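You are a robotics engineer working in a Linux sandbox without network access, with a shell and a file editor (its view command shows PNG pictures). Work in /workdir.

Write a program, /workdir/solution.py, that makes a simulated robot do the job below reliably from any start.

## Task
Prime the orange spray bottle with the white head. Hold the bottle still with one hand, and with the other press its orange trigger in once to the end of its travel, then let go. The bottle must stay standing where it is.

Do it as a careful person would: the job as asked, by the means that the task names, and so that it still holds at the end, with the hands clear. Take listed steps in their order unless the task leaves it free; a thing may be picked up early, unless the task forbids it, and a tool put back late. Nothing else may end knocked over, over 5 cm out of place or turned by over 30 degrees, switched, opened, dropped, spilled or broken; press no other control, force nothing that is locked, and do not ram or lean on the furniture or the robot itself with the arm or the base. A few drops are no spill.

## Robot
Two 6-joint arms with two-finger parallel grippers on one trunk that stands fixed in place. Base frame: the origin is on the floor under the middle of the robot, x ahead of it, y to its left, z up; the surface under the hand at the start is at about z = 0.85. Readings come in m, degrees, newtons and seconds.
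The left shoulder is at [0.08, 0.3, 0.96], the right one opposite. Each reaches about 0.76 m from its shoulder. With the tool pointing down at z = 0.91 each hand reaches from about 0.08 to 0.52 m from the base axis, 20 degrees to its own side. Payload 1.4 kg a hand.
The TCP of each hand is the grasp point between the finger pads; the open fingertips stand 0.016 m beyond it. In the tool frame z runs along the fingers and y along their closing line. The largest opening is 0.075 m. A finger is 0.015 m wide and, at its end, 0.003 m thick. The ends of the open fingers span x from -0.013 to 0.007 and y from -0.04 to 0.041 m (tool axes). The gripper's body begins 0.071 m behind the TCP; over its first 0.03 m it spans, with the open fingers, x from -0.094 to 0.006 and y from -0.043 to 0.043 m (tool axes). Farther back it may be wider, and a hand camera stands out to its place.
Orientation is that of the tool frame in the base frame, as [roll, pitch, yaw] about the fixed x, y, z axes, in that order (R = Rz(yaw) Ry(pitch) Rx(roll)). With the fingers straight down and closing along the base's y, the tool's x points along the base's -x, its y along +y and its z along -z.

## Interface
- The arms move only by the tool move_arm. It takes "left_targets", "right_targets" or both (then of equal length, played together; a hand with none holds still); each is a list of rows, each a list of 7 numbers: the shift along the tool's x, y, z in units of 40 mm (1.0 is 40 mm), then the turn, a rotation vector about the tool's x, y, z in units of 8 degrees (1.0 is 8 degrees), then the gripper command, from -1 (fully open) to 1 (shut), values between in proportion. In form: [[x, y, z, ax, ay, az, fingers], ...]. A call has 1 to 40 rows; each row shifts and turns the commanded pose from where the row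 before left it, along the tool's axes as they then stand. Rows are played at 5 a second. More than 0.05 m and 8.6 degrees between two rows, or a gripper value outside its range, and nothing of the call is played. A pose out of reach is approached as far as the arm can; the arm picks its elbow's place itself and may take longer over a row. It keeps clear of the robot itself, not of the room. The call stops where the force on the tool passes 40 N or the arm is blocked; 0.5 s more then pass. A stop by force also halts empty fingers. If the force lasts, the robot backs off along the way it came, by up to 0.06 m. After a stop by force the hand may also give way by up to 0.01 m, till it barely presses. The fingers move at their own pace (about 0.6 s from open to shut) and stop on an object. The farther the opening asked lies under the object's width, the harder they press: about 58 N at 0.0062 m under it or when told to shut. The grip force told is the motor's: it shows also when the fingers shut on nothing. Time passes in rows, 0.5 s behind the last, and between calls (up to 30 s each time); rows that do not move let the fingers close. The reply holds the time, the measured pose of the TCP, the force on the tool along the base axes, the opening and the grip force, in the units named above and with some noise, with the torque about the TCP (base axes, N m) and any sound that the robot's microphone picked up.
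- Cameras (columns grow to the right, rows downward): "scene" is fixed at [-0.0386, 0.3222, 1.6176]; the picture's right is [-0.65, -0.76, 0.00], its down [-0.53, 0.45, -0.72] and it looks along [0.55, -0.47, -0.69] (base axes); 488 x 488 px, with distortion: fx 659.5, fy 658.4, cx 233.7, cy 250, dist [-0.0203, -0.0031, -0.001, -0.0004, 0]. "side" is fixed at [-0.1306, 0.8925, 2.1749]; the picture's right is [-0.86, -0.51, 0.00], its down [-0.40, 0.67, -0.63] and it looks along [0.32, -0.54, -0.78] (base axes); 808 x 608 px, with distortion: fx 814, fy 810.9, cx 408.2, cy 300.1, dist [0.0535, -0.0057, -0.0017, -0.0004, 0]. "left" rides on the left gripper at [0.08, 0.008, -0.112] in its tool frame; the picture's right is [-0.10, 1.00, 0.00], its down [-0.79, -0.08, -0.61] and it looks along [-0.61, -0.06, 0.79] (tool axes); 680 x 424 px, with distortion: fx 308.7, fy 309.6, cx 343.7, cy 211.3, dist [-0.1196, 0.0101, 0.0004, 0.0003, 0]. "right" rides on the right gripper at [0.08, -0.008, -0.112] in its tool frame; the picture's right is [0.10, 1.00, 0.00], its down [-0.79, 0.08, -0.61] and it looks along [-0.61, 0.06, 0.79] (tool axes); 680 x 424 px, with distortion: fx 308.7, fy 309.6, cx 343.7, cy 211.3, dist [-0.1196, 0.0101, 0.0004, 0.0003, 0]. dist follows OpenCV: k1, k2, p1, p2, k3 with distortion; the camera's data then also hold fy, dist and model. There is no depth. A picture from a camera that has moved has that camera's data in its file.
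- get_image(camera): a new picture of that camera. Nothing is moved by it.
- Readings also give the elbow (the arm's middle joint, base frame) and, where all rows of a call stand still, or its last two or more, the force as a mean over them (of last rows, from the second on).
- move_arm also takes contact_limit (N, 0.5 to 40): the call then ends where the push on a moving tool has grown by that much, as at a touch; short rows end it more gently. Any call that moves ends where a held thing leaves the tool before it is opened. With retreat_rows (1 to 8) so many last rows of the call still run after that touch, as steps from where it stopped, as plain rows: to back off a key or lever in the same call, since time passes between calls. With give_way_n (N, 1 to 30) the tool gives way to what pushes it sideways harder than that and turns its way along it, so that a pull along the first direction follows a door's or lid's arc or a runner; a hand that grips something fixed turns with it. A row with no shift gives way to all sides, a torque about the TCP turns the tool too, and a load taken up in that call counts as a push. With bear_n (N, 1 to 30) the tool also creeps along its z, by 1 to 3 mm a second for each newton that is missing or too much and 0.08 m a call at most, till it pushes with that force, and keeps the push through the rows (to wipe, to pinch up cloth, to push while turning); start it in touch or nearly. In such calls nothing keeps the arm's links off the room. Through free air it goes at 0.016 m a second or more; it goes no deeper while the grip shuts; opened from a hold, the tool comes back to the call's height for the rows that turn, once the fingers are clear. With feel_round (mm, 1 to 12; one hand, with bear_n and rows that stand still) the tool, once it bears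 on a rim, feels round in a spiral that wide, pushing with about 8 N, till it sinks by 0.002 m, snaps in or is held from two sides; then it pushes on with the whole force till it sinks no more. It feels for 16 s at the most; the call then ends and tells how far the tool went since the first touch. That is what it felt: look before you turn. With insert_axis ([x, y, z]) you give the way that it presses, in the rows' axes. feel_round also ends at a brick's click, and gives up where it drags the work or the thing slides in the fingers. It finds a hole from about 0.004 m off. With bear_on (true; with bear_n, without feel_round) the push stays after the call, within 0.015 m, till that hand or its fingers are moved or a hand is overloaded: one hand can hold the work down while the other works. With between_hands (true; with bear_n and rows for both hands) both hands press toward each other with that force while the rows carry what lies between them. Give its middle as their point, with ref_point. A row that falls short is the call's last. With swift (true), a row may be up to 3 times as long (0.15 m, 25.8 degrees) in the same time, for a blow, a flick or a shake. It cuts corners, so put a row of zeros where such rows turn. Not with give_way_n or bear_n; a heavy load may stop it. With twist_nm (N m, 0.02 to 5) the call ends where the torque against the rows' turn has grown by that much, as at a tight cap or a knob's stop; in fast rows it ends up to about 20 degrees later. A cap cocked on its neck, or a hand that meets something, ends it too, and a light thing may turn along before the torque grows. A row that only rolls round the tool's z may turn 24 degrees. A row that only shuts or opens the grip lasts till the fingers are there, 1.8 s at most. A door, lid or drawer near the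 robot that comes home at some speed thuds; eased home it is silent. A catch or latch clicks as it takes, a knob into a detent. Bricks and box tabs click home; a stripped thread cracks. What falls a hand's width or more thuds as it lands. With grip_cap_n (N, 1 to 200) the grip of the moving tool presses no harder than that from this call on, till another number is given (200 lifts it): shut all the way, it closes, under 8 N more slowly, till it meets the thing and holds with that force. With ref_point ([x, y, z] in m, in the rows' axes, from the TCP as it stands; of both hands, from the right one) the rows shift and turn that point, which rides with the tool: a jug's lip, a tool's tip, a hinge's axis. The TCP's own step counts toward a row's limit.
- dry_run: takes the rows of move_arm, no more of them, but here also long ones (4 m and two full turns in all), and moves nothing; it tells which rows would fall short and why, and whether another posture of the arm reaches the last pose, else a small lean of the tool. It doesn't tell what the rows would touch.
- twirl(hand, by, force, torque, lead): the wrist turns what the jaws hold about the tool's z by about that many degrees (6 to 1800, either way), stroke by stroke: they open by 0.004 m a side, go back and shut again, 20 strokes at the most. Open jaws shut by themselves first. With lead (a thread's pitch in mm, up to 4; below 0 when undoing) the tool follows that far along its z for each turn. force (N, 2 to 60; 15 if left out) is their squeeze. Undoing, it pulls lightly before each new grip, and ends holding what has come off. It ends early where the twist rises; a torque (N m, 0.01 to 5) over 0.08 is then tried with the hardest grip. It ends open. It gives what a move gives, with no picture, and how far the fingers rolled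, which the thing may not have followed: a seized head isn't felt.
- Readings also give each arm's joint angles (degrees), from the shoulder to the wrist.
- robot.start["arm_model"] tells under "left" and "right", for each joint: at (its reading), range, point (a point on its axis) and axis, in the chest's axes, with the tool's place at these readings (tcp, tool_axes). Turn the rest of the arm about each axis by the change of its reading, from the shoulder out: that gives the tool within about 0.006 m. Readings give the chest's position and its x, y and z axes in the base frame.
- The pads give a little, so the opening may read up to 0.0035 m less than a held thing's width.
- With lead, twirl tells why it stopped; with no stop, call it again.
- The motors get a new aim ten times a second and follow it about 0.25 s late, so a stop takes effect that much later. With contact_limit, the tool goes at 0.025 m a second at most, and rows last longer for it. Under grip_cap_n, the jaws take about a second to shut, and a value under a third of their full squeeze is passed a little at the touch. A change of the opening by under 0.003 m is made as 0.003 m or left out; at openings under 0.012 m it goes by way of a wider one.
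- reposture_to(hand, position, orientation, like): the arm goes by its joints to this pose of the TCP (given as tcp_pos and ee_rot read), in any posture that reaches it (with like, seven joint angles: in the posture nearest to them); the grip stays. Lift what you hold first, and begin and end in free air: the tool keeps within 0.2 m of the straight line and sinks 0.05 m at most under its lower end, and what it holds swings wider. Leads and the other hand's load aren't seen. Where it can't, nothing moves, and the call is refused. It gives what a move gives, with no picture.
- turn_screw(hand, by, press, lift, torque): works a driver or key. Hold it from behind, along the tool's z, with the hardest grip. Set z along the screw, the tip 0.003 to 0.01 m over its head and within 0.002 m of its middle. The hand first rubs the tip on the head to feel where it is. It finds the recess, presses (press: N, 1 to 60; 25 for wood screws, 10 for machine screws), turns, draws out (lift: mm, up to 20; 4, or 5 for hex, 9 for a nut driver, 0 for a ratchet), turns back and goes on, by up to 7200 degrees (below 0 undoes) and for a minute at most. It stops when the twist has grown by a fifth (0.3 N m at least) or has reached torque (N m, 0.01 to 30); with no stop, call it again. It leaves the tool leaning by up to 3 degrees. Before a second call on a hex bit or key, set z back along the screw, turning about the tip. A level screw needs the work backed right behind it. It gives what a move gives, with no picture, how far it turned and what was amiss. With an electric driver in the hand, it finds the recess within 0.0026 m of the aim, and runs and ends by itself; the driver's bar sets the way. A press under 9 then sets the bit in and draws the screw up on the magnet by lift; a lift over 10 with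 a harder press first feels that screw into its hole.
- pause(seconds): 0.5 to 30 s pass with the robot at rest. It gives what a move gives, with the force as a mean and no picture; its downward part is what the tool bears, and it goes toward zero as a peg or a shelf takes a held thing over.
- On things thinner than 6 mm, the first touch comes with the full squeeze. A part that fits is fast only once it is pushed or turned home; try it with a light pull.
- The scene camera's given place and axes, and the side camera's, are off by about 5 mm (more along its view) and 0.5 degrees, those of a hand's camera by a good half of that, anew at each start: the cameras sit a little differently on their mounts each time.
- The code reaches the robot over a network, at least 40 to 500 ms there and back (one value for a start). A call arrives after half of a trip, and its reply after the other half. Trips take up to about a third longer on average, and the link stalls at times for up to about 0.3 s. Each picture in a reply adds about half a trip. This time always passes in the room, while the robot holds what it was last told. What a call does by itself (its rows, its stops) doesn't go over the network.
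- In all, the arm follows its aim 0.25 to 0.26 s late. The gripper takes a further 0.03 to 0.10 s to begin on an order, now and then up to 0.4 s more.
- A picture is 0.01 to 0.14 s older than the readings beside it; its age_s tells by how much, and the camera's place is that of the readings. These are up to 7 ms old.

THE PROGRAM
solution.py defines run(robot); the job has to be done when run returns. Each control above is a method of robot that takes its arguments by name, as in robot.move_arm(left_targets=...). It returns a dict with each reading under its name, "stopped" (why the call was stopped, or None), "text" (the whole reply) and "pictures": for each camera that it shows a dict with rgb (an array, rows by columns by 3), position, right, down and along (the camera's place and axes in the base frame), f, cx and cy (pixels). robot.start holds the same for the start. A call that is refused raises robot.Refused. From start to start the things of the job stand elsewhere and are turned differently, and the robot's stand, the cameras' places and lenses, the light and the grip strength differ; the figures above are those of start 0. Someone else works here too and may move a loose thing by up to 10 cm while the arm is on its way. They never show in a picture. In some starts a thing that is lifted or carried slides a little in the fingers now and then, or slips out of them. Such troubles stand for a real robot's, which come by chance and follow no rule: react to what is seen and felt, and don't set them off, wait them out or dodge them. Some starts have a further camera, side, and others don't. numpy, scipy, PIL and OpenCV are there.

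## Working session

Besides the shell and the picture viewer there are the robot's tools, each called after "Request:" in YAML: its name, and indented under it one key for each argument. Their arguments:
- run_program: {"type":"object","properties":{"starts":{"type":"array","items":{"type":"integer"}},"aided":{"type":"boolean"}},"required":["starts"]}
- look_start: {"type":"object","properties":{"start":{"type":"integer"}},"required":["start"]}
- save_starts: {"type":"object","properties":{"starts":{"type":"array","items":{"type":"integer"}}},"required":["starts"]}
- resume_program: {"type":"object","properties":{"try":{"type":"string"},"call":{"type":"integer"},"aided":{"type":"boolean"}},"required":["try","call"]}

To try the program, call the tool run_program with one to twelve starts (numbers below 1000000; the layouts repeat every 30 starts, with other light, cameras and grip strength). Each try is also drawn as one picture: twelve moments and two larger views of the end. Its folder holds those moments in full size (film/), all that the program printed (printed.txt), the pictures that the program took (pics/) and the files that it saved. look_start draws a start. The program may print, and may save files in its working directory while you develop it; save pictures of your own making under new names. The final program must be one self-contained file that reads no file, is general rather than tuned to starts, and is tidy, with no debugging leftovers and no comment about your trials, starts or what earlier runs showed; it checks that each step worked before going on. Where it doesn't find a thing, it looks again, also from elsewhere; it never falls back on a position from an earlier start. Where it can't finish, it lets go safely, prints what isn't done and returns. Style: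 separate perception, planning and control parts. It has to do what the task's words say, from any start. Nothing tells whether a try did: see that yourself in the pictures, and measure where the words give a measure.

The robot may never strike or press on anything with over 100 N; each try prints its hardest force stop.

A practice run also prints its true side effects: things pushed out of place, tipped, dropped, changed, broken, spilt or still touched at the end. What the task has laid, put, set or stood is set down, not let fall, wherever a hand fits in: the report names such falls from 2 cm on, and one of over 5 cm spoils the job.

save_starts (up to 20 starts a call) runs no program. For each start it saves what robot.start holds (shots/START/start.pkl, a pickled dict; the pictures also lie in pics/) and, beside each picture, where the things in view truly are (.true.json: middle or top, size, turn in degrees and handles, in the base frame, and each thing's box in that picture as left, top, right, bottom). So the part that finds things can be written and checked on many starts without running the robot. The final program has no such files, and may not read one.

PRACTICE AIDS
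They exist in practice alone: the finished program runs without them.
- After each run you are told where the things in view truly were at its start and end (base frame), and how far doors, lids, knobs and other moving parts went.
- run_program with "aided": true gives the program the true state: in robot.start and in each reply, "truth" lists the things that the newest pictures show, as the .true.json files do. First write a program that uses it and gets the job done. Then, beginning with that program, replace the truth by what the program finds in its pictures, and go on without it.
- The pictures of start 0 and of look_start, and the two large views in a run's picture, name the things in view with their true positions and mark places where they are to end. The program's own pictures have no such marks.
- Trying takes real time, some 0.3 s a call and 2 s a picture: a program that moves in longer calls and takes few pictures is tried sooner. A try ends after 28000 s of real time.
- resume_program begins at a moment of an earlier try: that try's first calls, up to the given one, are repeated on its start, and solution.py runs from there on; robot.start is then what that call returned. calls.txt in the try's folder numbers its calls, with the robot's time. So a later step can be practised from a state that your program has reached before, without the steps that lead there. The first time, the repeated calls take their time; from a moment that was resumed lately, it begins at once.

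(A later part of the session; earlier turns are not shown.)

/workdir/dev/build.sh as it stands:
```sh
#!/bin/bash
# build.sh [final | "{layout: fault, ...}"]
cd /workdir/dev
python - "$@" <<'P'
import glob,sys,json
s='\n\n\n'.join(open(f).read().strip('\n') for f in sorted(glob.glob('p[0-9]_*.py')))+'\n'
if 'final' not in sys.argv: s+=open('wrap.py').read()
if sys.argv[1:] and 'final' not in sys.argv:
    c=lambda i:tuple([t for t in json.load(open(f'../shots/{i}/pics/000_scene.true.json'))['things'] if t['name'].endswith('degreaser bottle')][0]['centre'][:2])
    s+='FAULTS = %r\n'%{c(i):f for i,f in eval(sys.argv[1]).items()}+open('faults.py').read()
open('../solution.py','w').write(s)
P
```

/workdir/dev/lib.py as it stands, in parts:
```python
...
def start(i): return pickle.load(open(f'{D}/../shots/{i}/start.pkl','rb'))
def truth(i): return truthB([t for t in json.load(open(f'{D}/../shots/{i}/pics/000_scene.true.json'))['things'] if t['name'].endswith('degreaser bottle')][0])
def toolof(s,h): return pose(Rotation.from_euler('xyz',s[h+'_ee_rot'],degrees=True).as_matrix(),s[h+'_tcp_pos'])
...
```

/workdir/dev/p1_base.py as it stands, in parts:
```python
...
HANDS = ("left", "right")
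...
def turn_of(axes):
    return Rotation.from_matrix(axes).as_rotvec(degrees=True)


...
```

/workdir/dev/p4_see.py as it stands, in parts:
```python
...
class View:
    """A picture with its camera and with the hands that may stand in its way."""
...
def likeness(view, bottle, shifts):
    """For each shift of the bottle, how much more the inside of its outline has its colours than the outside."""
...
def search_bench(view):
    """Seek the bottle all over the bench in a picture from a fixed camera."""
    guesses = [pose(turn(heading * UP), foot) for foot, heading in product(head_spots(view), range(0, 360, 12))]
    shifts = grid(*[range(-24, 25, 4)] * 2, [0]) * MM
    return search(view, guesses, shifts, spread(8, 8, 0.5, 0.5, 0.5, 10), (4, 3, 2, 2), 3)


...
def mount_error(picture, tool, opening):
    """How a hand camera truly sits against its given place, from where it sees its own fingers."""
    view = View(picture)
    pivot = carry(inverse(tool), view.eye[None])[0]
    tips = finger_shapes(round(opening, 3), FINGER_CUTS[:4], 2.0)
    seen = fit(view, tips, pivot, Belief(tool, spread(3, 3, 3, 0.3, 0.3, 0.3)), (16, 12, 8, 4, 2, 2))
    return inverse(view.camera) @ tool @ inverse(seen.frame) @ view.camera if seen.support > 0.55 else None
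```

Request:
run_program:
  starts: [1020,2041,3062,4083,5104,6125,7146,8167,9188,10209]

```text
start 1020: the program ran to its end; ended at 105 s after 56 calls; force stops 0; side effects: none; picture: runs/016_start1020/film.png
truly, at the start (base frame, m): bike degreaser bottle middle [0.475, 0.043, 0.962], turned -127.0 degrees; bike degreaser bottle trigger middle [0.493, 0.067, 1.03], turned to -0.0 degrees (shut 0.0, open 20.0); microfibre cloth middle [0.53, -0.512, 0.853], its own corners [[0.42, -0.417, 0.854], [0.435, -0.619, 0.853], [0.639, -0.607, 0.855], [0.626, -0.402, 0.856]], 100% lying open; nail brush middle [0.67, -0.37, 0.867], turned -5.0 degrees; wiring harness middle [0.695, 0.289, 0.857], turned 163.0 degrees; lock ring middle [0.7, -0.28, 0.9], turned -90.0 degrees; yellow harness brake connector middle [0.699, 0.239, 0.865], turned -60.0 degrees; yellow-ringed harness brake connector middle [0.707, 0.278, 0.864], turned -121.0 degrees; blue-ringed harness throttle connector middle [0.709, 0.253, 0.868], turned -80.0 degrees; green harness display connector middle [0.72, 0.251, 0.876], turned -59.0 degrees; harness branch middle [0.729, 0.299, 0.869]; harness branch middle [0.732, 0.294, 0.865]; harness branch middle [0.733, 0.297, 0.858]; harness branch middle [0.739, 0.29, 0.859]; harness cable middle [0.74, 0.269, 0.859]; harness main connector middle [0.744, 0.238, 0.856], turned 56.0 degrees
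truly, at the end (base frame, m): bike degreaser bottle middle [0.475, 0.043, 0.962], turned -127.0 degrees; bike degreaser bottle trigger middle [0.493, 0.068, 1.03], turned to -0.0 degrees (shut 0.0, open 20.0); microfibre cloth middle [0.53, -0.512, 0.853], its own corners [[0.42, -0.417, 0.854], [0.435, -0.619, 0.853], [0.639, -0.607, 0.855], [0.626, -0.402, 0.856]], 100% lying open; nail brush middle [0.67, -0.37, 0.867], turned -5.0 degrees; lock ring middle [0.7, -0.28, 0.9], turned -90.0 degrees; wiring harness middle [0.695, 0.289, 0.857], turned 163.0 degrees; yellow-ringed harness brake connector middle [0.707, 0.278, 0.864], turned -121.0 degrees; yellow harness brake connector middle [0.699, 0.239, 0.865], turned -60.0 degrees; blue-ringed harness throttle connector middle [0.709, 0.253, 0.868], turned -80.0 degrees; green harness display connector middle [0.72, 0.251, 0.876], turned -59.0 degrees; harness branch middle [0.729, 0.299, 0.869]; harness branch middle [0.732, 0.294, 0.865]; harness branch middle [0.733, 0.297, 0.858]; harness branch middle [0.739, 0.29, 0.859]
truly, parts that move: bike degreaser bottle trigger turns from 0 (shut) to 20 (open) degrees: -0 at the start, -0 to 20 on the way, -0 at the end; right brake handle turns from 0 (shut) to 22 (open) degrees: -0 at the start, -0 to -0 on the way, -0 at the end; left brake handle turns from 0 (shut) to 22 (open) degrees: -0 at the start, -0 to -0 on the way, -0 at the end
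The bottle is primed.

start 2041: the program ran to its end; ended at 104 s after 55 calls; force stops 0; side effects: none; picture: runs/016_start2041/film.png
truly, at the start (base frame, m): bike degreaser bottle middle [0.522, -0.199, 0.962], turned -145.0 degrees; bike degreaser bottle trigger middle [0.547, -0.182, 1.03], turned to -0.0 degrees (shut 0.0, open 20.0); lock ring middle [0.6, -0.33, 0.9], turned -90.0 degrees; nail brush middle [0.57, -0.42, 0.867], turned -5.0 degrees; wiring harness middle [0.595, 0.239, 0.857], turned 163.0 degrees; yellow-ringed harness brake connector middle [0.607, 0.228, 0.864], turned -121.0 degrees; yellow harness brake connector middle [0.599, 0.189, 0.865], turned -60.0 degrees; blue-ringed harness throttle connector middle [0.609, 0.203, 0.868], turned -80.0 degrees; harness branch middle [0.629, 0.249, 0.869]; green harness display connector middle [0.62, 0.201, 0.876], turned -59.0 degrees; harness branch middle [0.632, 0.244, 0.865]; harness branch middle [0.633, 0.247, 0.858]; harness branch middle [0.639, 0.24, 0.859]; harness cable middle [0.64, 0.219, 0.859]; microfibre cloth middle [0.43, -0.562, 0.853], its own corners [[0.32, -0.467, 0.854], [0.335, -0.669, 0.853], [0.539, -0.657, 0.855], [0.526, -0.452, 0.856]], 100% lying open; harness main connector middle [0.644, 0.188, 0.856], turned 56.0 degrees
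truly, at the end (base frame, m): bike degreaser bottle middle [0.523, -0.2, 0.962], turned -145.0 degrees; bike degreaser bottle trigger middle [0.548, -0.182, 1.03], turned to -0.0 degrees (shut 0.0, open 20.0); lock ring middle [0.6, -0.33, 0.9], turned -90.0 degrees; nail brush middle [0.57, -0.42, 0.867], turned -5.0 degrees; microfibre cloth middle [0.43, -0.562, 0.853], its own corners [[0.32, -0.467, 0.854], [0.335, -0.669, 0.853], [0.539, -0.657, 0.855], [0.526, -0.452, 0.856]], 100% lying open; wiring harness middle [0.595, 0.239, 0.857], turned 163.0 degrees; yellow-ringed harness brake connector middle [0.607, 0.228, 0.864], turned -121.0 degrees; harness branch middle [0.629, 0.249, 0.869]; blue-ringed harness throttle connector middle [0.609, 0.203, 0.868], turned -80.0 degrees; yellow harness brake connector middle [0.599, 0.189, 0.865], turned -60.0 degrees; green harness display connector middle [0.62, 0.201, 0.876], turned -59.0 degrees; harness branch middle [0.632, 0.244, 0.865]; harness branch middle [0.633, 0.247, 0.858]; harness branch middle [0.639, 0.24, 0.859]; harness cable middle [0.64, 0.219, 0.859]; test lead plug middle [0.591, 0.566, 0.855], turned 96.0 degrees
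truly, parts that move: bike degreaser bottle trigger turns from 0 (shut) to 20 (open) degrees: -0 at the start, -0 to 20 on the way, -0 at the end; left brake handle turns from 0 (shut) to 22 (open) degrees: -0 at the start, -0 to -0 on the way, -0 at the end; right brake handle turns from 0 (shut) to 22 (open) degrees: -0 at the start, -0 to -0 on the way, -0 at the end; left barrel adjuster turns from 0 (shut) to 1800 (open) degrees: 0 at the start, 0 to 0 on the way, 0 at the end
The bottle is primed.

start 3062: the program ran to its end; ended at 121 s after 54 calls; force stops 0; side effects: none; picture: runs/016_start3062/film.png
truly, at the start (base frame, m): bike degreaser bottle middle [0.495, -0.153, 0.962], turned -114.0 degrees; bike degreaser bottle trigger middle [0.508, -0.125, 1.03], turned to -0.0 degrees (shut 0.0, open 20.0); microfibre cloth middle [0.48, -0.512, 0.853], its own corners [[0.37, -0.417, 0.854], [0.385, -0.619, 0.853], [0.589, -0.607, 0.855], [0.576, -0.402, 0.856]], 100% lying open; nail brush middle [0.62, -0.37, 0.867], turned -5.0 degrees; lock ring middle [0.65, -0.28, 0.9], turned -90.0 degrees; yellow harness brake connector middle [0.649, 0.239, 0.865], turned -60.0 degrees; green harness display connector middle [0.67, 0.251, 0.876], turned -59.0 degrees; harness branch middle [0.682, 0.294, 0.865]; harness branch middle [0.689, 0.29, 0.859]; harness cable middle [0.69, 0.269, 0.859]; harness main connector middle [0.694, 0.238, 0.856], turned 56.0 degrees; right brake handle middle [0.713, 0.156, 0.862], turned to -0.0 degrees (shut 0.0, open 22.0); right brake plug middle [0.768, 0.184, 0.854], turned -17.0 degrees; right brake lever middle [0.775, 0.18, 0.865], turned -90.0 degrees; test lead plug middle [0.641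, 0.616, 0.855], turned 96.0 degrees; brake lever lead middle [0.749, 0.108, 0.855]
truly, at the end (base frame, m): bike degreaser bottle middle [0.497, -0.153, 0.962], turned -114.0 degrees; bike degreaser bottle trigger middle [0.509, -0.125, 1.03], turned to -0.0 degrees (shut 0.0, open 20.0); microfibre cloth middle [0.48, -0.512, 0.853], its own corners [[0.37, -0.417, 0.854], [0.385, -0.619, 0.853], [0.589, -0.607, 0.855], [0.576, -0.402, 0.856]], 100% lying open; nail brush middle [0.62, -0.37, 0.867], turned -5.0 degrees; lock ring middle [0.65, -0.28, 0.9], turned -90.0 degrees; yellow harness brake connector middle [0.649, 0.239, 0.865], turned -60.0 degrees; green harness display connector middle [0.67, 0.251, 0.876], turned -59.0 degrees; harness cable middle [0.69, 0.269, 0.859]; harness main connector middle [0.694, 0.238, 0.856], turned 56.0 degrees
truly, parts that move: bike degreaser bottle trigger turns from 0 (shut) to 20 (open) degrees: -0 at the start, -0 to 20 on the way, -0 at the end; right brake handle turns from 0 (shut) to 22 (open) degrees: -0 at the start, -0 to -0 on the way, -0 at the end; left brake handle turns from 0 (shut) to 22 (open) degrees: -0 at the start, -0 to -0 on the way, -0 at the end
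The bottle is primed.

start 4083: the program ran to its end; ended at 134 s after 52 calls; force stops 0; side effects: none; picture: runs/016_start4083/film.png
truly, at the start (base frame, m): bike degreaser bottle middle [0.441, 0.163, 0.962], turned 62.0 degrees; bike degreaser bottle trigger middle [0.427, 0.136, 1.03], turned to -0.0 degrees (shut 0.0, open 20.0); microfibre cloth middle [0.43, -0.462, 0.853], its own corners [[0.32, -0.367, 0.854], [0.335, -0.569, 0.853], [0.539, -0.557, 0.855], [0.526, -0.352, 0.856]], 100% lying open; nail brush middle [0.57, -0.32, 0.867], turned -5.0 degrees; yellow harness brake connector middle [0.599, 0.289, 0.865], turned -60.0 degrees; wiring harness middle [0.595, 0.339, 0.857], turned 163.0 degrees; yellow-ringed harness brake connector middle [0.607, 0.328, 0.864], turned -121.0 degrees; lock ring middle [0.6, -0.23, 0.9], turned -90.0 degrees; green harness display connector middle [0.62, 0.301, 0.876], turned -59.0 degrees; harness branch middle [0.629, 0.349, 0.869]; harness branch middle [0.632, 0.344, 0.865]; harness branch middle [0.633, 0.347, 0.858]; harness cable middle [0.64, 0.319, 0.859]; harness branch middle [0.639, 0.34, 0.859]; harness main connector middle [0.644, 0.288, 0.856], turned 56.0 degrees; right brake handle middle [0.663, 0.206, 0.862], turned to -0.0 degrees (shut 0.0, open 22.0)
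truly, at the end (base frame, m): bike degreaser bottle middle [0.44, 0.164, 0.962], turned 63.0 degrees; bike degreaser bottle trigger middle [0.426, 0.137, 1.03], turned to -0.0 degrees (shut 0.0, open 20.0); microfibre cloth middle [0.43, -0.462, 0.853], its own corners [[0.32, -0.367, 0.854], [0.335, -0.569, 0.853], [0.539, -0.557, 0.855], [0.526, -0.352, 0.856]], 100% lying open; nail brush middle [0.57, -0.32, 0.867], turned -5.0 degrees; lock ring middle [0.6, -0.23, 0.9], turned -90.0 degrees; wiring harness middle [0.595, 0.339, 0.857], turned 163.0 degrees; yellow-ringed harness brake connector middle [0.607, 0.328, 0.864], turned -121.0 degrees; yellow harness brake connector middle [0.599, 0.289, 0.865], turned -60.0 degrees; blue-ringed harness throttle connector middle [0.609, 0.303, 0.868], turned -80.0 degrees; green harness display connector middle [0.62, 0.301, 0.876], turned -59.0 degrees; harness branch middle [0.629, 0.349, 0.869]; harness branch middle [0.632, 0.344, 0.865]; harness branch middle [0.633, 0.347, 0.858]; harness branch middle [0.639, 0.34, 0.859]; harness cable middle [0.64, 0.319, 0.859]; harness main connector middle [0.644, 0.288, 0.856], turned 56.0 degrees
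truly, parts that move: bike degreaser bottle trigger turns from 0 (shut) to 20 (open) degrees: -0 at the start, -0 to 20 on the way, -0 at the end; right brake handle turns from 0 (shut) to 22 (open) degrees: -0 at the start, -0 to -0 on the way, -0 at the end; right barrel adjuster turns from 0 (shut) to 1800 (open) degrees: 0 at the start, 0 to 0 on the way, 0 at the end; left brake handle turns from 0 (shut) to 22 (open) degrees: -0 at the start, -0 to -0 on the way, -0 at the end
The bottle is primed.

start 5104: the program ran to its end; ended at 115 s after 52 calls; force stops 0; side effects: none; picture: runs/016_start5104/film.png
truly, at the start (base frame, m): bike degreaser bottle middle [0.495, -0.041, 0.962], turned -27.0 degrees; bike degreaser bottle trigger middle [0.468, -0.027, 1.03], turned to -0.0 degrees (shut 0.0, open 20.0); microfibre cloth middle [0.53, -0.512, 0.853], its own corners [[0.42, -0.417, 0.854], [0.435, -0.619, 0.853], [0.639, -0.607, 0.855], [0.626, -0.402, 0.856]], 100% lying open; nail brush middle [0.67, -0.37, 0.867], turned -5.0 degrees; lock ring middle [0.7, -0.28, 0.9], turned -90.0 degrees; right brake handle middle [0.763, 0.156, 0.862], turned to -0.0 degrees (shut 0.0, open 22.0); charging plug middle [0.78, -0.503, 0.856], turned 97.0 degrees; test lead plug middle [0.691, 0.616, 0.855], turned 96.0 degrees; right brake plug middle [0.818, 0.184, 0.854], turned -17.0 degrees; right brake lever middle [0.825, 0.18, 0.865], turned -90.0 degrees; sponge middle [0.63, -0.68, 0.866]; brake lever lead middle [0.799, 0.108, 0.855]
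truly, at the end (base frame, m): bike degreaser bottle middle [0.495, -0.041, 0.962], turned -28.0 degrees; bike degreaser bottle trigger middle [0.468, -0.027, 1.03], turned to -0.0 degrees (shut 0.0, open 20.0); microfibre cloth middle [0.53, -0.512, 0.853], its own corners [[0.42, -0.417, 0.854], [0.435, -0.619, 0.853], [0.639, -0.607, 0.855], [0.626, -0.402, 0.856]], 100% lying open; nail brush middle [0.67, -0.37, 0.867], turned -5.0 degrees; lock ring middle [0.7, -0.28, 0.9], turned -90.0 degrees; wiring harness middle [0.695, 0.289, 0.857], turned 163.0 degrees; yellow-ringed harness brake connector middle [0.707, 0.278, 0.864], turned -121.0 degrees; yellow harness brake connector middle [0.699, 0.239, 0.865], turned -60.0 degrees; blue-ringed harness throttle connector middle [0.709, 0.253, 0.868], turned -80.0 degrees; green harness display connector middle [0.72, 0.251, 0.876], turned -59.0 degrees; harness branch middle [0.729, 0.299, 0.869]; harness branch middle [0.732, 0.294, 0.865]; harness branch middle [0.733, 0.297, 0.858]; harness branch middle [0.739, 0.29, 0.859]
truly, parts that move: bike degreaser bottle trigger turns from 0 (shut) to 20 (open) degrees: -0 at the start, -0 to 20 on the way, -0 at the end; right brake handle turns from 0 (shut) to 22 (open) degrees: -0 at the start, -0 to -0 on the way, -0 at the end; left brake handle turns from 0 (shut) to 22 (open) degrees: -0 at the start, -0 to -0 on the way, -0 at the end; left barrel adjuster turns from 0 (shut) to 1800 (open) degrees: 0 at the start, 0 to 0 on the way, 0 at the end
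The bottle is primed.

start 6125: the program ran to its end; ended at 117 s after 60 calls; force stops 0; side effects: none; picture: runs/016_start6125/film.png
truly, at the start (base frame, m): bike degreaser bottle middle [0.434, 0.177, 0.962], turned -43.0 degrees; bike degreaser bottle trigger middle [0.411, 0.198, 1.03], turned to -0.0 degrees (shut 0.0, open 20.0); microfibre cloth middle [0.48, -0.512, 0.853], its own corners [[0.37, -0.417, 0.854], [0.385, -0.619, 0.853], [0.589, -0.607, 0.855], [0.576, -0.402, 0.856]], 100% lying open; nail brush middle [0.62, -0.37, 0.867], turned -5.0 degrees; wiring harness middle [0.645, 0.289, 0.857], turned 163.0 degrees; lock ring middle [0.65, -0.28, 0.9], turned -90.0 degrees; yellow harness brake connector middle [0.649, 0.239, 0.865], turned -60.0 degrees; yellow-ringed harness brake connector middle [0.657, 0.278, 0.864], turned -121.0 degrees; blue-ringed harness throttle connector middle [0.659, 0.253, 0.868], turned -80.0 degrees; green harness display connector middle [0.67, 0.251, 0.876], turned -59.0 degrees; harness branch middle [0.679, 0.299, 0.869]; harness branch middle [0.682, 0.294, 0.865]; harness branch middle [0.683, 0.297, 0.858]; harness branch middle [0.689, 0.29, 0.859]; harness cable middle [0.69, 0.269, 0.859]; harness main connector middle [0.694, 0.238, 0.856], turned 56.0 degrees
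truly, at the end (base frame, m): bike degreaser bottle middle [0.434, 0.176, 0.962], turned -44.0 degrees; bike degreaser bottle trigger middle [0.412, 0.197, 1.03], turned to -0.0 degrees (shut 0.0, open 20.0); microfibre cloth middle [0.48, -0.512, 0.853], its own corners [[0.37, -0.417, 0.854], [0.385, -0.619, 0.853], [0.589, -0.607, 0.855], [0.576, -0.402, 0.856]], 100% lying open; nail brush middle [0.62, -0.37, 0.867], turned -5.0 degrees; lock ring middle [0.65, -0.28, 0.9], turned -90.0 degrees; wiring harness middle [0.645, 0.289, 0.857], turned 163.0 degrees; yellow-ringed harness brake connector middle [0.657, 0.278, 0.864], turned -121.0 degrees; blue-ringed harness throttle connector middle [0.659, 0.253, 0.868], turned -80.0 degrees; yellow harness brake connector middle [0.649, 0.239, 0.865], turned -60.0 degrees; harness branch middle [0.679, 0.299, 0.869]; green harness display connector middle [0.67, 0.251, 0.876], turned -59.0 degrees; harness branch middle [0.682, 0.294, 0.865]; harness branch middle [0.683, 0.297, 0.858]; harness branch middle [0.689, 0.29, 0.859]; test lead plug middle [0.641, 0.616, 0.855], turned 96.0 degrees; harness cable middle [0.69, 0.269, 0.859]
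truly, parts that move: bike degreaser bottle trigger turns from 0 (shut) to 20 (open) degrees: -0 at the start, -0 to 20 on the way, -0 at the end; right brake handle turns from 0 (shut) to 22 (open) degrees: -0 at the start, -0 to -0 on the way, -0 at the end; left brake handle turns from 0 (shut) to 22 (open) degrees: -0 at the start, -0 to -0 on the way, -0 at the end
The bottle is primed.

start 7146: the program ran to its end; ended at 112 s after 55 calls; force stops 0; side effects: none; picture: runs/016_start7146/film.png
truly, at the start (base frame, m): bike degreaser bottle middle [0.45, 0.018, 0.962], turned -55.0 degrees; bike degreaser bottle trigger middle [0.433, 0.043, 1.03], turned to -0.0 degrees (shut 0.0, open 20.0); nail brush middle [0.62, -0.42, 0.867], turned -5.0 degrees; lock ring middle [0.65, -0.33, 0.9], turned -90.0 degrees; wiring harness middle [0.645, 0.239, 0.857], turned 163.0 degrees; yellow-ringed harness brake connector middle [0.657, 0.228, 0.864], turned -121.0 degrees; yellow harness brake connector middle [0.649, 0.189, 0.865], turned -60.0 degrees; microfibre cloth middle [0.48, -0.562, 0.853], its own corners [[0.37, -0.467, 0.854], [0.385, -0.669, 0.853], [0.589, -0.657, 0.855], [0.576, -0.452, 0.856]], 100% lying open; blue-ringed harness throttle connector middle [0.659, 0.203, 0.868], turned -80.0 degrees; harness branch middle [0.679, 0.249, 0.869]; green harness display connector middle [0.67, 0.201, 0.876], turned -59.0 degrees; harness branch middle [0.682, 0.244, 0.865]; harness branch middle [0.683, 0.247, 0.858]; harness branch middle [0.689, 0.24, 0.859]; harness cable middle [0.69, 0.219, 0.859]; harness main connector middle [0.694, 0.188, 0.856], turned 56.0 degrees
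truly, at the end (base frame, m): bike degreaser bottle middle [0.451, 0.017, 0.962], turned -56.0 degrees; bike degreaser bottle trigger middle [0.434, 0.043, 1.03], turned to -0.0 degrees (shut 0.0, open 20.0); microfibre cloth middle [0.48, -0.562, 0.853], its own corners [[0.37, -0.467, 0.854], [0.385, -0.669, 0.853], [0.589, -0.657, 0.855], [0.576, -0.452, 0.856]], 100% lying open; nail brush middle [0.62, -0.42, 0.867], turned -5.0 degrees; lock ring middle [0.65, -0.33, 0.9], turned -90.0 degrees; yellow-ringed harness brake connector middle [0.657, 0.228, 0.864], turned -121.0 degrees; blue-ringed harness throttle connector middle [0.659, 0.203, 0.868], turned -80.0 degrees; yellow harness brake connector middle [0.649, 0.189, 0.865], turned -60.0 degrees; harness branch middle [0.679, 0.249, 0.869]; green harness display connector middle [0.67, 0.201, 0.876], turned -59.0 degrees; harness branch middle [0.682, 0.244, 0.865]; harness branch middle [0.683, 0.247, 0.858]; harness branch middle [0.689, 0.24, 0.859]; harness cable middle [0.69, 0.219, 0.859]; harness main connector middle [0.694, 0.188, 0.856], turned 56.0 degrees
truly, parts that move: bike degreaser bottle trigger turns from 0 (shut) to 20 (open) degrees: -0 at the start, -0 to 20 on the way, -0 at the end; left brake handle turns from 0 (shut) to 22 (open) degrees: -0 at the start, -0 to -0 on the way, -0 at the end; right brake handle turns from 0 (shut) to 22 (open) degrees: -0 at the start, -0 to -0 on the way, -0 at the end; right barrel adjuster turns from 0 (shut) to 1800 (open) degrees: 0 at the start, 0 to 0 on the way, 0 at the end; left barrel adjuster turns from 0 (shut) to 1800 (open) degrees: 0 at the start, 0 to 0 on the way, 0 at the end
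The bottle is primed.

start 8167: the program ran to its end; ended at 112 s after 53 calls; force stops 0; side effects: none; picture: runs/016_start8167/film.png
truly, at the start (base frame, m): bike degreaser bottle middle [0.506, -0.003, 0.962], turned 55.0 degrees; bike degreaser bottle trigger middle [0.488, -0.028, 1.03], turned to -0.0 degrees (shut 0.0, open 20.0); lock ring middle [0.6, -0.33, 0.9], turned -90.0 degrees; wiring harness middle [0.595, 0.239, 0.857], turned 163.0 degrees; nail brush middle [0.57, -0.42, 0.867], turned -5.0 degrees; yellow-ringed harness brake connector middle [0.607, 0.228, 0.864], turned -121.0 degrees; yellow harness brake connector middle [0.599, 0.189, 0.865], turned -60.0 degrees; blue-ringed harness throttle connector middle [0.609, 0.203, 0.868], turned -80.0 degrees; harness branch middle [0.629, 0.249, 0.869]; green harness display connector middle [0.62, 0.201, 0.876], turned -59.0 degrees; harness branch middle [0.632, 0.244, 0.865]; harness branch middle [0.633, 0.247, 0.858]; harness branch middle [0.639, 0.24, 0.859]; harness cable middle [0.64, 0.219, 0.859]; microfibre cloth middle [0.43, -0.562, 0.853], its own corners [[0.32, -0.467, 0.854], [0.335, -0.669, 0.853], [0.539, -0.657, 0.855], [0.526, -0.452, 0.856]], 100% lying open; harness main connector middle [0.644, 0.188, 0.856], turned 56.0 degrees
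truly, at the end (base frame, m): bike degreaser bottle middle [0.507, -0.003, 0.962], turned 55.0 degrees; bike degreaser bottle trigger middle [0.49, -0.028, 1.03], turned to -0.0 degrees (shut 0.0, open 20.0); lock ring middle [0.6, -0.33, 0.9], turned -90.0 degrees; nail brush middle [0.57, -0.42, 0.867], turned -5.0 degrees; microfibre cloth middle [0.43, -0.562, 0.853], its own corners [[0.32, -0.467, 0.854], [0.335, -0.669, 0.853], [0.539, -0.657, 0.855], [0.526, -0.452, 0.856]], 100% lying open; wiring harness middle [0.595, 0.239, 0.857], turned 163.0 degrees; yellow-ringed harness brake connector middle [0.607, 0.228, 0.864], turned -121.0 degrees; harness branch middle [0.629, 0.249, 0.869]; blue-ringed harness throttle connector middle [0.609, 0.203, 0.868], turned -80.0 degrees; yellow harness brake connector middle [0.599, 0.189, 0.865], turned -60.0 degrees; green harness display connector middle [0.62, 0.201, 0.876], turned -59.0 degrees; harness branch middle [0.632, 0.244, 0.865]; harness branch middle [0.633, 0.247, 0.858]; harness branch middle [0.639, 0.24, 0.859]; harness cable middle [0.64, 0.219, 0.859]; harness main connector middle [0.644, 0.188, 0.856], turned 56.0 degrees
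truly, parts that move: bike degreaser bottle trigger turns from 0 (shut) to 20 (open) degrees: -0 at the start, -0 to 20 on the way, -0 at the end; right brake handle turns from 0 (shut) to 22 (open) degrees: -0 at the start, -0 to -0 on the way, -0 at the end; left brake handle turns from 0 (shut) to 22 (open) degrees: -0 at the start, -0 to -0 on the way, -0 at the end; left barrel adjuster turns from 0 (shut) to 1800 (open) degrees: 0 at the start, 0 to 0 on the way, 0 at the end
The bottle is primed.

start 9188: the program ran to its end; ended at 108 s after 59 calls; force stops 0; side effects: none; picture: runs/016_start9188/film.png
truly, at the start (base frame, m): bike degreaser bottle middle [0.464, 0.056, 0.962], turned -132.0 degrees; bike degreaser bottle trigger middle [0.484, 0.079, 1.03], turned to -0.0 degrees (shut 0.0, open 20.0); nail brush middle [0.62, -0.42, 0.867], turned -5.0 degrees; lock ring middle [0.65, -0.33, 0.9], turned -90.0 degrees; wiring harness middle [0.645, 0.239, 0.857], turned 163.0 degrees; yellow-ringed harness brake connector middle [0.657, 0.228, 0.864], turned -121.0 degrees; microfibre cloth middle [0.48, -0.562, 0.853], its own corners [[0.37, -0.467, 0.854], [0.385, -0.669, 0.853], [0.589, -0.657, 0.855], [0.576, -0.452, 0.856]], 100% lying open; yellow harness brake connector middle [0.649, 0.189, 0.865], turned -60.0 degrees; blue-ringed harness throttle connector middle [0.659, 0.203, 0.868], turned -80.0 degrees; harness branch middle [0.679, 0.249, 0.869]; green harness display connector middle [0.67, 0.201, 0.876], turned -59.0 degrees; harness branch middle [0.682, 0.244, 0.865]; harness branch middle [0.683, 0.247, 0.858]; harness branch middle [0.689, 0.24, 0.859]; harness cable middle [0.69, 0.219, 0.859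]; harness main connector middle [0.694, 0.188, 0.856], turned 56.0 degrees
truly, at the end (base frame, m): bike degreaser bottle middle [0.464, 0.056, 0.962], turned -132.0 degrees; bike degreaser bottle trigger middle [0.485, 0.079, 1.03], turned to -0.0 degrees (shut 0.0, open 20.0); microfibre cloth middle [0.48, -0.562, 0.853], its own corners [[0.37, -0.467, 0.854], [0.385, -0.669, 0.853], [0.589, -0.657, 0.855], [0.576, -0.452, 0.856]], 100% lying open; lock ring middle [0.65, -0.33, 0.9], turned -90.0 degrees; nail brush middle [0.62, -0.42, 0.867], turned -5.0 degrees; wiring harness middle [0.645, 0.239, 0.857], turned 163.0 degrees; yellow-ringed harness brake connector middle [0.657, 0.228, 0.864], turned -121.0 degrees; blue-ringed harness throttle connector middle [0.659, 0.203, 0.868], turned -80.0 degrees; yellow harness brake connector middle [0.649, 0.189, 0.865], turned -60.0 degrees; harness branch middle [0.679, 0.249, 0.869]; green harness display connector middle [0.67, 0.201, 0.876], turned -59.0 degrees; harness branch middle [0.682, 0.244, 0.865]; harness branch middle [0.683, 0.247, 0.858]; harness branch middle [0.689, 0.24, 0.859]; test lead plug middle [0.641, 0.566, 0.855], turned 96.0 degrees; harness cable middle [0.69, 0.219, 0.859]
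truly, parts that move: bike degreaser bottle trigger turns from 0 (shut) to 20 (open) degrees: -0 at the start, -0 to 20 on the way, -0 at the end; right brake handle turns from 0 (shut) to 22 (open) degrees: -0 at the start, -0 to -0 on the way, -0 at the end; left brake handle turns from 0 (shut) to 22 (open) degrees: -0 at the start, -0 to -0 on the way, -0 at the end; right barrel adjuster turns from 0 (shut) to 1800 (open) degrees: 0 at the start, 0 to 0 on the way, 0 at the end
The bottle is primed.

start 10209: the program ran to its end; ended at 104 s after 56 calls; force stops 0; side effects: none; picture: runs/016_start10209/film.png
truly, at the start (base frame, m): bike degreaser bottle middle [0.521, 0.144, 0.962], turned -44.0 degrees; bike degreaser bottle trigger middle [0.499, 0.165, 1.03], turned to -0.0 degrees (shut 0.0, open 20.0); microfibre cloth middle [0.48, -0.512, 0.853], its own corners [[0.37, -0.417, 0.854], [0.385, -0.619, 0.853], [0.589, -0.607, 0.855], [0.576, -0.402, 0.856]], 100% lying open; nail brush middle [0.62, -0.37, 0.867], turned -5.0 degrees; wiring harness middle [0.645, 0.289, 0.857], turned 163.0 degrees; lock ring middle [0.65, -0.28, 0.9], turned -90.0 degrees; yellow harness brake connector middle [0.649, 0.239, 0.865], turned -60.0 degrees; yellow-ringed harness brake connector middle [0.657, 0.278, 0.864], turned -121.0 degrees; blue-ringed harness throttle connector middle [0.659, 0.253, 0.868], turned -80.0 degrees; green harness display connector middle [0.67, 0.251, 0.876], turned -59.0 degrees; harness branch middle [0.679, 0.299, 0.869]; harness branch middle [0.682, 0.294, 0.865]; harness branch middle [0.683, 0.297, 0.858]; harness branch middle [0.689, 0.29, 0.859]; harness cable middle [0.69, 0.269, 0.859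]; harness main connector middle [0.694, 0.238, 0.856], turned 56.0 degrees
truly, at the end (base frame, m): bike degreaser bottle middle [0.522, 0.143, 0.962], turned -44.0 degrees; bike degreaser bottle trigger middle [0.5, 0.164, 1.03], turned to -0.0 degrees (shut 0.0, open 20.0); microfibre cloth middle [0.48, -0.512, 0.853], its own corners [[0.37, -0.417, 0.854], [0.385, -0.619, 0.853], [0.589, -0.607, 0.855], [0.576, -0.402, 0.856]], 100% lying open; nail brush middle [0.62, -0.37, 0.867], turned -5.0 degrees; lock ring middle [0.65, -0.28, 0.9], turned -90.0 degrees; wiring harness middle [0.645, 0.289, 0.857], turned 163.0 degrees; yellow-ringed harness brake connector middle [0.657, 0.278, 0.864], turned -121.0 degrees; yellow harness brake connector middle [0.649, 0.239, 0.865], turned -60.0 degrees; blue-ringed harness throttle connector middle [0.659, 0.253, 0.868], turned -80.0 degrees; green harness display connector middle [0.67, 0.251, 0.876], turned -59.0 degrees; harness branch middle [0.679, 0.299, 0.869]; harness branch middle [0.682, 0.294, 0.865]; harness branch middle [0.683, 0.297, 0.858]; harness branch middle [0.689, 0.29, 0.859]; harness cable middle [0.69, 0.269, 0.859]; harness main connector middle [0.694, 0.238, 0.856], turned 56.0 degrees
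truly, parts that move: bike degreaser bottle trigger turns from 0 (shut) to 20 (open) degrees: -0 at the start, -0 to 20 on the way, -0 at the end; left brake handle turns from 0 (shut) to 22 (open) degrees: -0 at the start, -0 to -0 on the way, -0 at the end; right brake handle turns from 0 (shut) to 22 (open) degrees: -0 at the start, -0 to -0 on the way, -0 at the end
The bottle is primed.
```

View /workdir/runs/016_start4083/film.png

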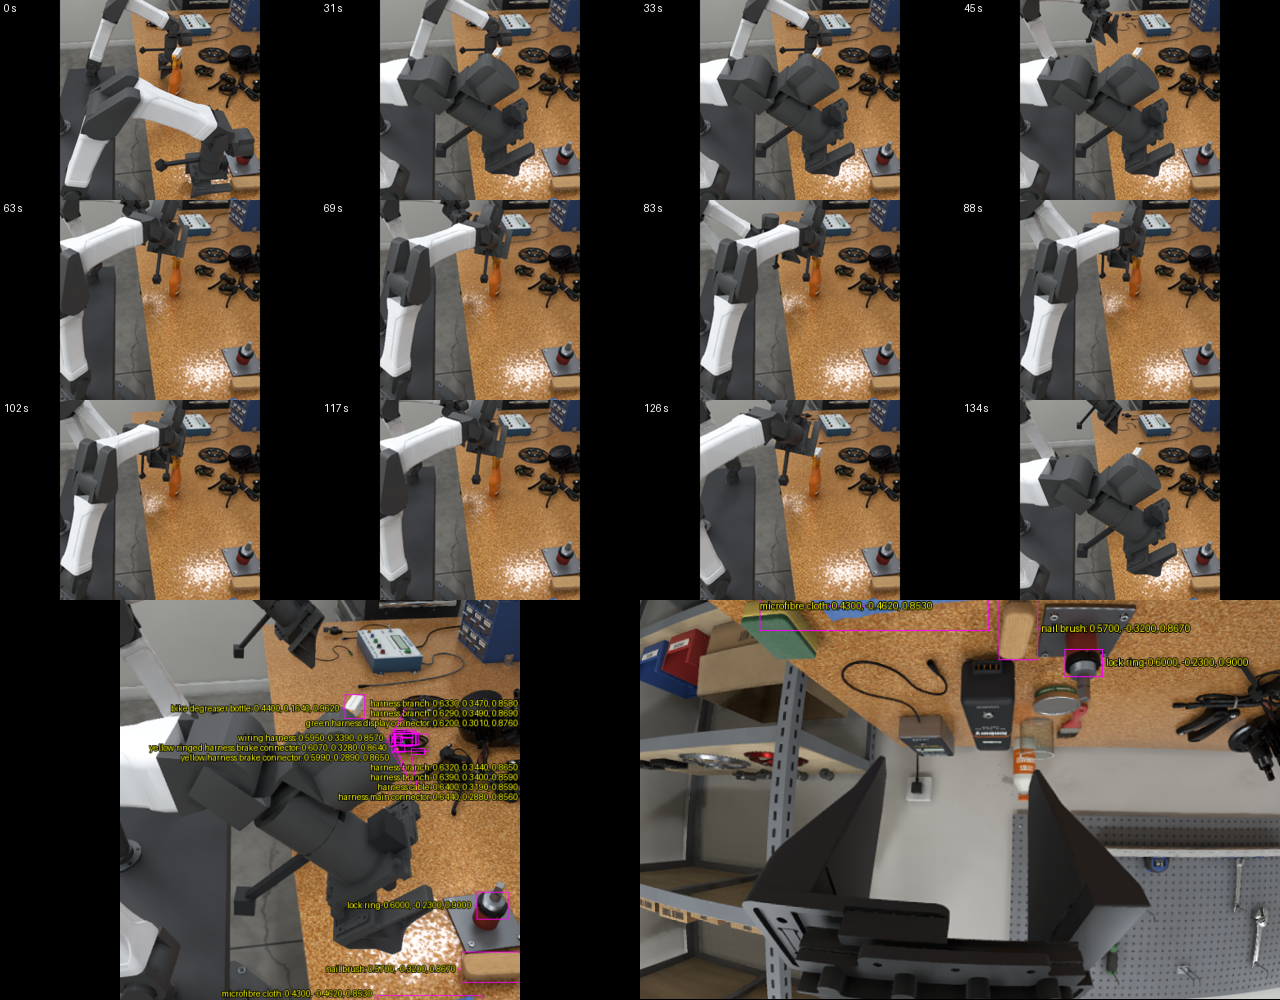

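```bash
cd /workdir/runs; for r in 016_*; do echo $r $(ls $r/pics | grep -c side.png) $(ls $r/pics | grep -c scene.png) $(cat $r/printed.txt); done
```

```text
016_start1020 5 5 The bottle is primed.
016_start10209 5 5 The bottle is primed.
016_start2041 5 5 The bottle is primed.
016_start3062 5 5 The bottle is primed.
016_start4083 5 5 The bottle is primed.
016_start5104 5 5 The bottle is primed.
016_start6125 5 5 The bottle is primed.
016_start7146 5 5 The bottle is primed.
016_start8167 5 5 The bottle is primed.
016_start9188 5 5 The bottle is primed.
```

Request:
save_starts:
  starts: [200000,200001,200002,200003,200004,200005,200006,200007,200008,200009,200010,200011,200012,200013,200014,200015,200016,200017,200018,200019]

```text
shots/200000: start.pkl, pics/000_scene.true.json, pics/000_right.true.json, pics/000_left.true.json, pics/000_side.true.json
shots/200001: start.pkl, pics/000_scene.true.json, pics/000_right.true.json, pics/000_left.true.json, pics/000_side.true.json
shots/200002: start.pkl, pics/000_scene.true.json, pics/000_right.true.json, pics/000_left.true.json, pics/000_side.true.json
shots/200003: start.pkl, pics/000_scene.true.json, pics/000_right.true.json, pics/000_left.true.json, pics/000_side.true.json
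shots/200004: start.pkl, pics/000_scene.true.json, pics/000_right.true.json, pics/000_left.true.json, pics/000_side.true.json
shots/200005: start.pkl, pics/000_scene.true.json, pics/000_right.true.json, pics/000_left.true.json, pics/000_side.true.json
shots/200006: start.pkl, pics/000_scene.true.json, pics/000_right.true.json, pics/000_left.true.json, pics/000_side.true.json
shots/200007: start.pkl, pics/000_scene.true.json, pics/000_right.true.json, pics/000_left.true.json, pics/000_side.true.json
shots/200008: start.pkl, pics/000_scene.true.json, pics/000_right.true.json, pics/000_left.true.json, pics/000_side.true.json
shots/200009: start.pkl, pics/000_scene.true.json, pics/000_right.true.json, pics/000_left.true.json, pics/000_side.true.json
shots/200010: start.pkl, pics/000_scene.true.json, pics/000_right.true.json, pics/000_left.true.json, pics/000_side.true.json
shots/200011: start.pkl, pics/000_scene.true.json, pics/000_right.true.json, pics/000_left.true.json, pics/000_side.true.json
shots/200012: start.pkl, pics/000_scene.true.json, pics/000_right.true.json, pics/000_left.true.json, pics/000_side.true.json
shots/200013: start.pkl, pics/000_scene.true.json, pics/000_right.true.json, pics/000_left.true.json, pics/000_side.true.json
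shots/200014: start.pkl, pics/000_scene.true.json, pics/000_right.true.json, pics/000_left.true.json, pics/000_side.true.json
shots/200015: start.pkl, pics/000_scene.true.json, pics/000_right.true.json, pics/000_left.true.json, pics/000_side.true.json
shots/200016: start.pkl, pics/000_scene.true.json, pics/000_right.true.json, pics/000_left.true.json, pics/000_side.true.json
shots/200017: start.pkl, pics/000_scene.true.json, pics/000_right.true.json, pics/000_left.true.json, pics/000_side.true.json
shots/200018: start.pkl, pics/000_scene.true.json, pics/000_right.true.json, pics/000_left.true.json, pics/000_side.true.json
shots/200019: start.pkl, pics/000_scene.true.json, pics/000_right.true.json, pics/000_left.true.json, pics/000_side.true.json
```

Request:
save_starts:
  starts: [500020,500021,500022,500023,500024,500025,500026,500027,500028,500029,500030,500031,500032,500033,500034,500035,500036,500037,500038,500039]

```text
shots/500020: start.pkl, pics/000_scene.true.json, pics/000_right.true.json, pics/000_left.true.json, pics/000_side.true.json
shots/500021: start.pkl, pics/000_scene.true.json, pics/000_right.true.json, pics/000_left.true.json, pics/000_side.true.json
shots/500022: start.pkl, pics/000_scene.true.json, pics/000_right.true.json, pics/000_left.true.json, pics/000_side.true.json
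shots/500023: start.pkl, pics/000_scene.true.json, pics/000_right.true.json, pics/000_left.true.json, pics/000_side.true.json
shots/500024: start.pkl, pics/000_scene.true.json, pics/000_right.true.json, pics/000_left.true.json, pics/000_side.true.json
shots/500025: start.pkl, pics/000_scene.true.json, pics/000_right.true.json, pics/000_left.true.json, pics/000_side.true.json
shots/500026: start.pkl, pics/000_scene.true.json, pics/000_right.true.json, pics/000_left.true.json, pics/000_side.true.json
shots/500027: start.pkl, pics/000_scene.true.json, pics/000_right.true.json, pics/000_left.true.json, pics/000_side.true.json
shots/500028: start.pkl, pics/000_scene.true.json, pics/000_right.true.json, pics/000_left.true.json, pics/000_side.true.json
shots/500029: start.pkl, pics/000_scene.true.json, pics/000_right.true.json, pics/000_left.true.json, pics/000_side.true.json
shots/500030: start.pkl, pics/000_scene.true.json, pics/000_right.true.json, pics/000_left.true.json, pics/000_side.true.json
shots/500031: start.pkl, pics/000_scene.true.json, pics/000_right.true.json, pics/000_left.true.json, pics/000_side.true.json
shots/500032: start.pkl, pics/000_scene.true.json, pics/000_right.true.json, pics/000_left.true.json, pics/000_side.true.json
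shots/500033: start.pkl, pics/000_scene.true.json, pics/000_right.true.json, pics/000_left.true.json, pics/000_side.true.json
shots/500034: start.pkl, pics/000_scene.true.json, pics/000_right.true.json, pics/000_left.true.json, pics/000_side.true.json
shots/500035: start.pkl, pics/000_scene.true.json, pics/000_right.true.json, pics/000_left.true.json, pics/000_side.true.json
shots/500036: start.pkl, pics/000_scene.true.json, pics/000_right.true.json, pics/000_left.true.json, pics/000_side.true.json
shots/500037: start.pkl, pics/000_scene.true.json, pics/000_right.true.json, pics/000_left.true.json, pics/000_side.true.json
shots/500038: start.pkl, pics/000_scene.true.json, pics/000_right.true.json, pics/000_left.true.json, pics/000_side.true.json
shots/500039: start.pkl, pics/000_scene.true.json, pics/000_right.true.json, pics/000_left.true.json, pics/000_side.true.json
```

Request:
save_starts:
  starts: [900100,900101,900102,900103,900104,900105,900106,900107,900108,900109,900110,900111,900112,900113,900114,900115,900116,900117,900118,900119]

```text
shots/900100: start.pkl, pics/000_scene.true.json, pics/000_right.true.json, pics/000_left.true.json, pics/000_side.true.json
shots/900101: start.pkl, pics/000_scene.true.json, pics/000_right.true.json, pics/000_left.true.json, pics/000_side.true.json
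shots/900102: start.pkl, pics/000_scene.true.json, pics/000_right.true.json, pics/000_left.true.json, pics/000_side.true.json
shots/900103: start.pkl, pics/000_scene.true.json, pics/000_right.true.json, pics/000_left.true.json, pics/000_side.true.json
shots/900104: start.pkl, pics/000_scene.true.json, pics/000_right.true.json, pics/000_left.true.json, pics/000_side.true.json
shots/900105: start.pkl, pics/000_scene.true.json, pics/000_right.true.json, pics/000_left.true.json, pics/000_side.true.json
shots/900106: start.pkl, pics/000_scene.true.json, pics/000_right.true.json, pics/000_left.true.json, pics/000_side.true.json
shots/900107: start.pkl, pics/000_scene.true.json, pics/000_right.true.json, pics/000_left.true.json, pics/000_side.true.json
shots/900108: start.pkl, pics/000_scene.true.json, pics/000_right.true.json, pics/000_left.true.json, pics/000_side.true.json
shots/900109: start.pkl, pics/000_scene.true.json, pics/000_right.true.json, pics/000_left.true.json, pics/000_side.true.json
shots/900110: start.pkl, pics/000_scene.true.json, pics/000_right.true.json, pics/000_left.true.json, pics/000_side.true.json
shots/900111: start.pkl, pics/000_scene.true.json, pics/000_right.true.json, pics/000_left.true.json, pics/000_side.true.json
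shots/900112: start.pkl, pics/000_scene.true.json, pics/000_right.true.json, pics/000_left.true.json, pics/000_side.true.json
shots/900113: start.pkl, pics/000_scene.true.json, pics/000_right.true.json, pics/000_left.true.json, pics/000_side.true.json
shots/900114: start.pkl, pics/000_scene.true.json, pics/000_right.true.json, pics/000_left.true.json, pics/000_side.true.json
shots/900115: start.pkl, pics/000_scene.true.json, pics/000_right.true.json, pics/000_left.true.json, pics/000_side.true.json
shots/900116: start.pkl, pics/000_scene.true.json, pics/000_right.true.json, pics/000_left.true.json, pics/000_side.true.json
shots/900117: start.pkl, pics/000_scene.true.json, pics/000_right.true.json, pics/000_left.true.json, pics/000_side.true.json
shots/900118: start.pkl, pics/000_scene.true.json, pics/000_right.true.json, pics/000_left.true.json, pics/000_side.true.json
shots/900119: start.pkl, pics/000_scene.true.json, pics/000_right.true.json, pics/000_left.true.json, pics/000_side.true.json
```

```bash
cd /workdir/dev; cat > t_global2.py <<'E'
from lib import *
from multiprocessing import Pool
def one(i):
    s=start(i); B=truth(i%30); out=[]
    for c in('scene','side'):
        if c not in s['pictures']: print(i,'no',c); continue
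        v=View(s['pictures'][c]); b=search_bench(v)
        if b is None: print(i,c,'none',np.round(v.eye,2)); continue
        r=[likeness(v,b.frame,np.zeros((1,3)))[0],b.support,*((b.frame-B)[:2,3]*1e3),turn_of(B[:3,:3].T@b.frame[:3,:3])[2]]; out.append([c=='side']+r)
        if r[1]<.6 or np.hypot(r[2],r[3])>24 or abs(r[4])>5: print(i,c,np.round(r,2),flush=True)
    for h in HANDS:
        if mount_error(s['pictures'][h],toolof(s,h),s[h+'_opening']) is None: print(i,h,'no mount')
    return out
if __name__=='__main__':
    ids=sorted(i for i in map(int,os.listdir('../shots')) if i>=1000)
    with Pool(2) as p: R=np.array(sum(p.map(one,ids),[]))
    np.set_printoptions(precision=2,suppress=True); print(len(ids))
    for k in(0,1): print((R[:,0]==k).sum(),R[R[:,0]==k,1:].mean(0),R[R[:,0]==k,1:].std(0))
E
OMP_NUM_THREADS=1 python t_global2.py
```

```text
200009 left no mount
200010 side none [ 1.05 -0.47  1.81]
900103 side none [ 1.05 -0.    1.59]
900104 right no mount
900119 left no mount
200000 right no mount
200002 scene none [ 1.04 -0.72  1.6 ]
200006 scene none [ 0.83 -0.34  1.57]
500030 side none [0.1  1.13 2.05]
500039 left no mount
60
58 [ 0.79  0.89  0.73  0.34 -0.14] [0.06 0.08 6.99 8.98 1.12]
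57 [ 0.78  0.9  -0.96 -0.06 -0.04] [0.06 0.08 4.15 6.04 0.69]
```

```bash
cd /workdir; ls; wc -l solution.py; diff solution.py dev/old/solution_v4.py && echo same; ls runs | tail -15
```

```text
dev
pics
runs
shots
solution.py
start0
1170 solution.py
same
015_start14
015_start2
015_start7
015_start8
015_start9
016_start1020
016_start10209
016_start2041
016_start3062
016_start4083
016_start5104
016_start6125
016_start7146
016_start8167
016_start9188
```

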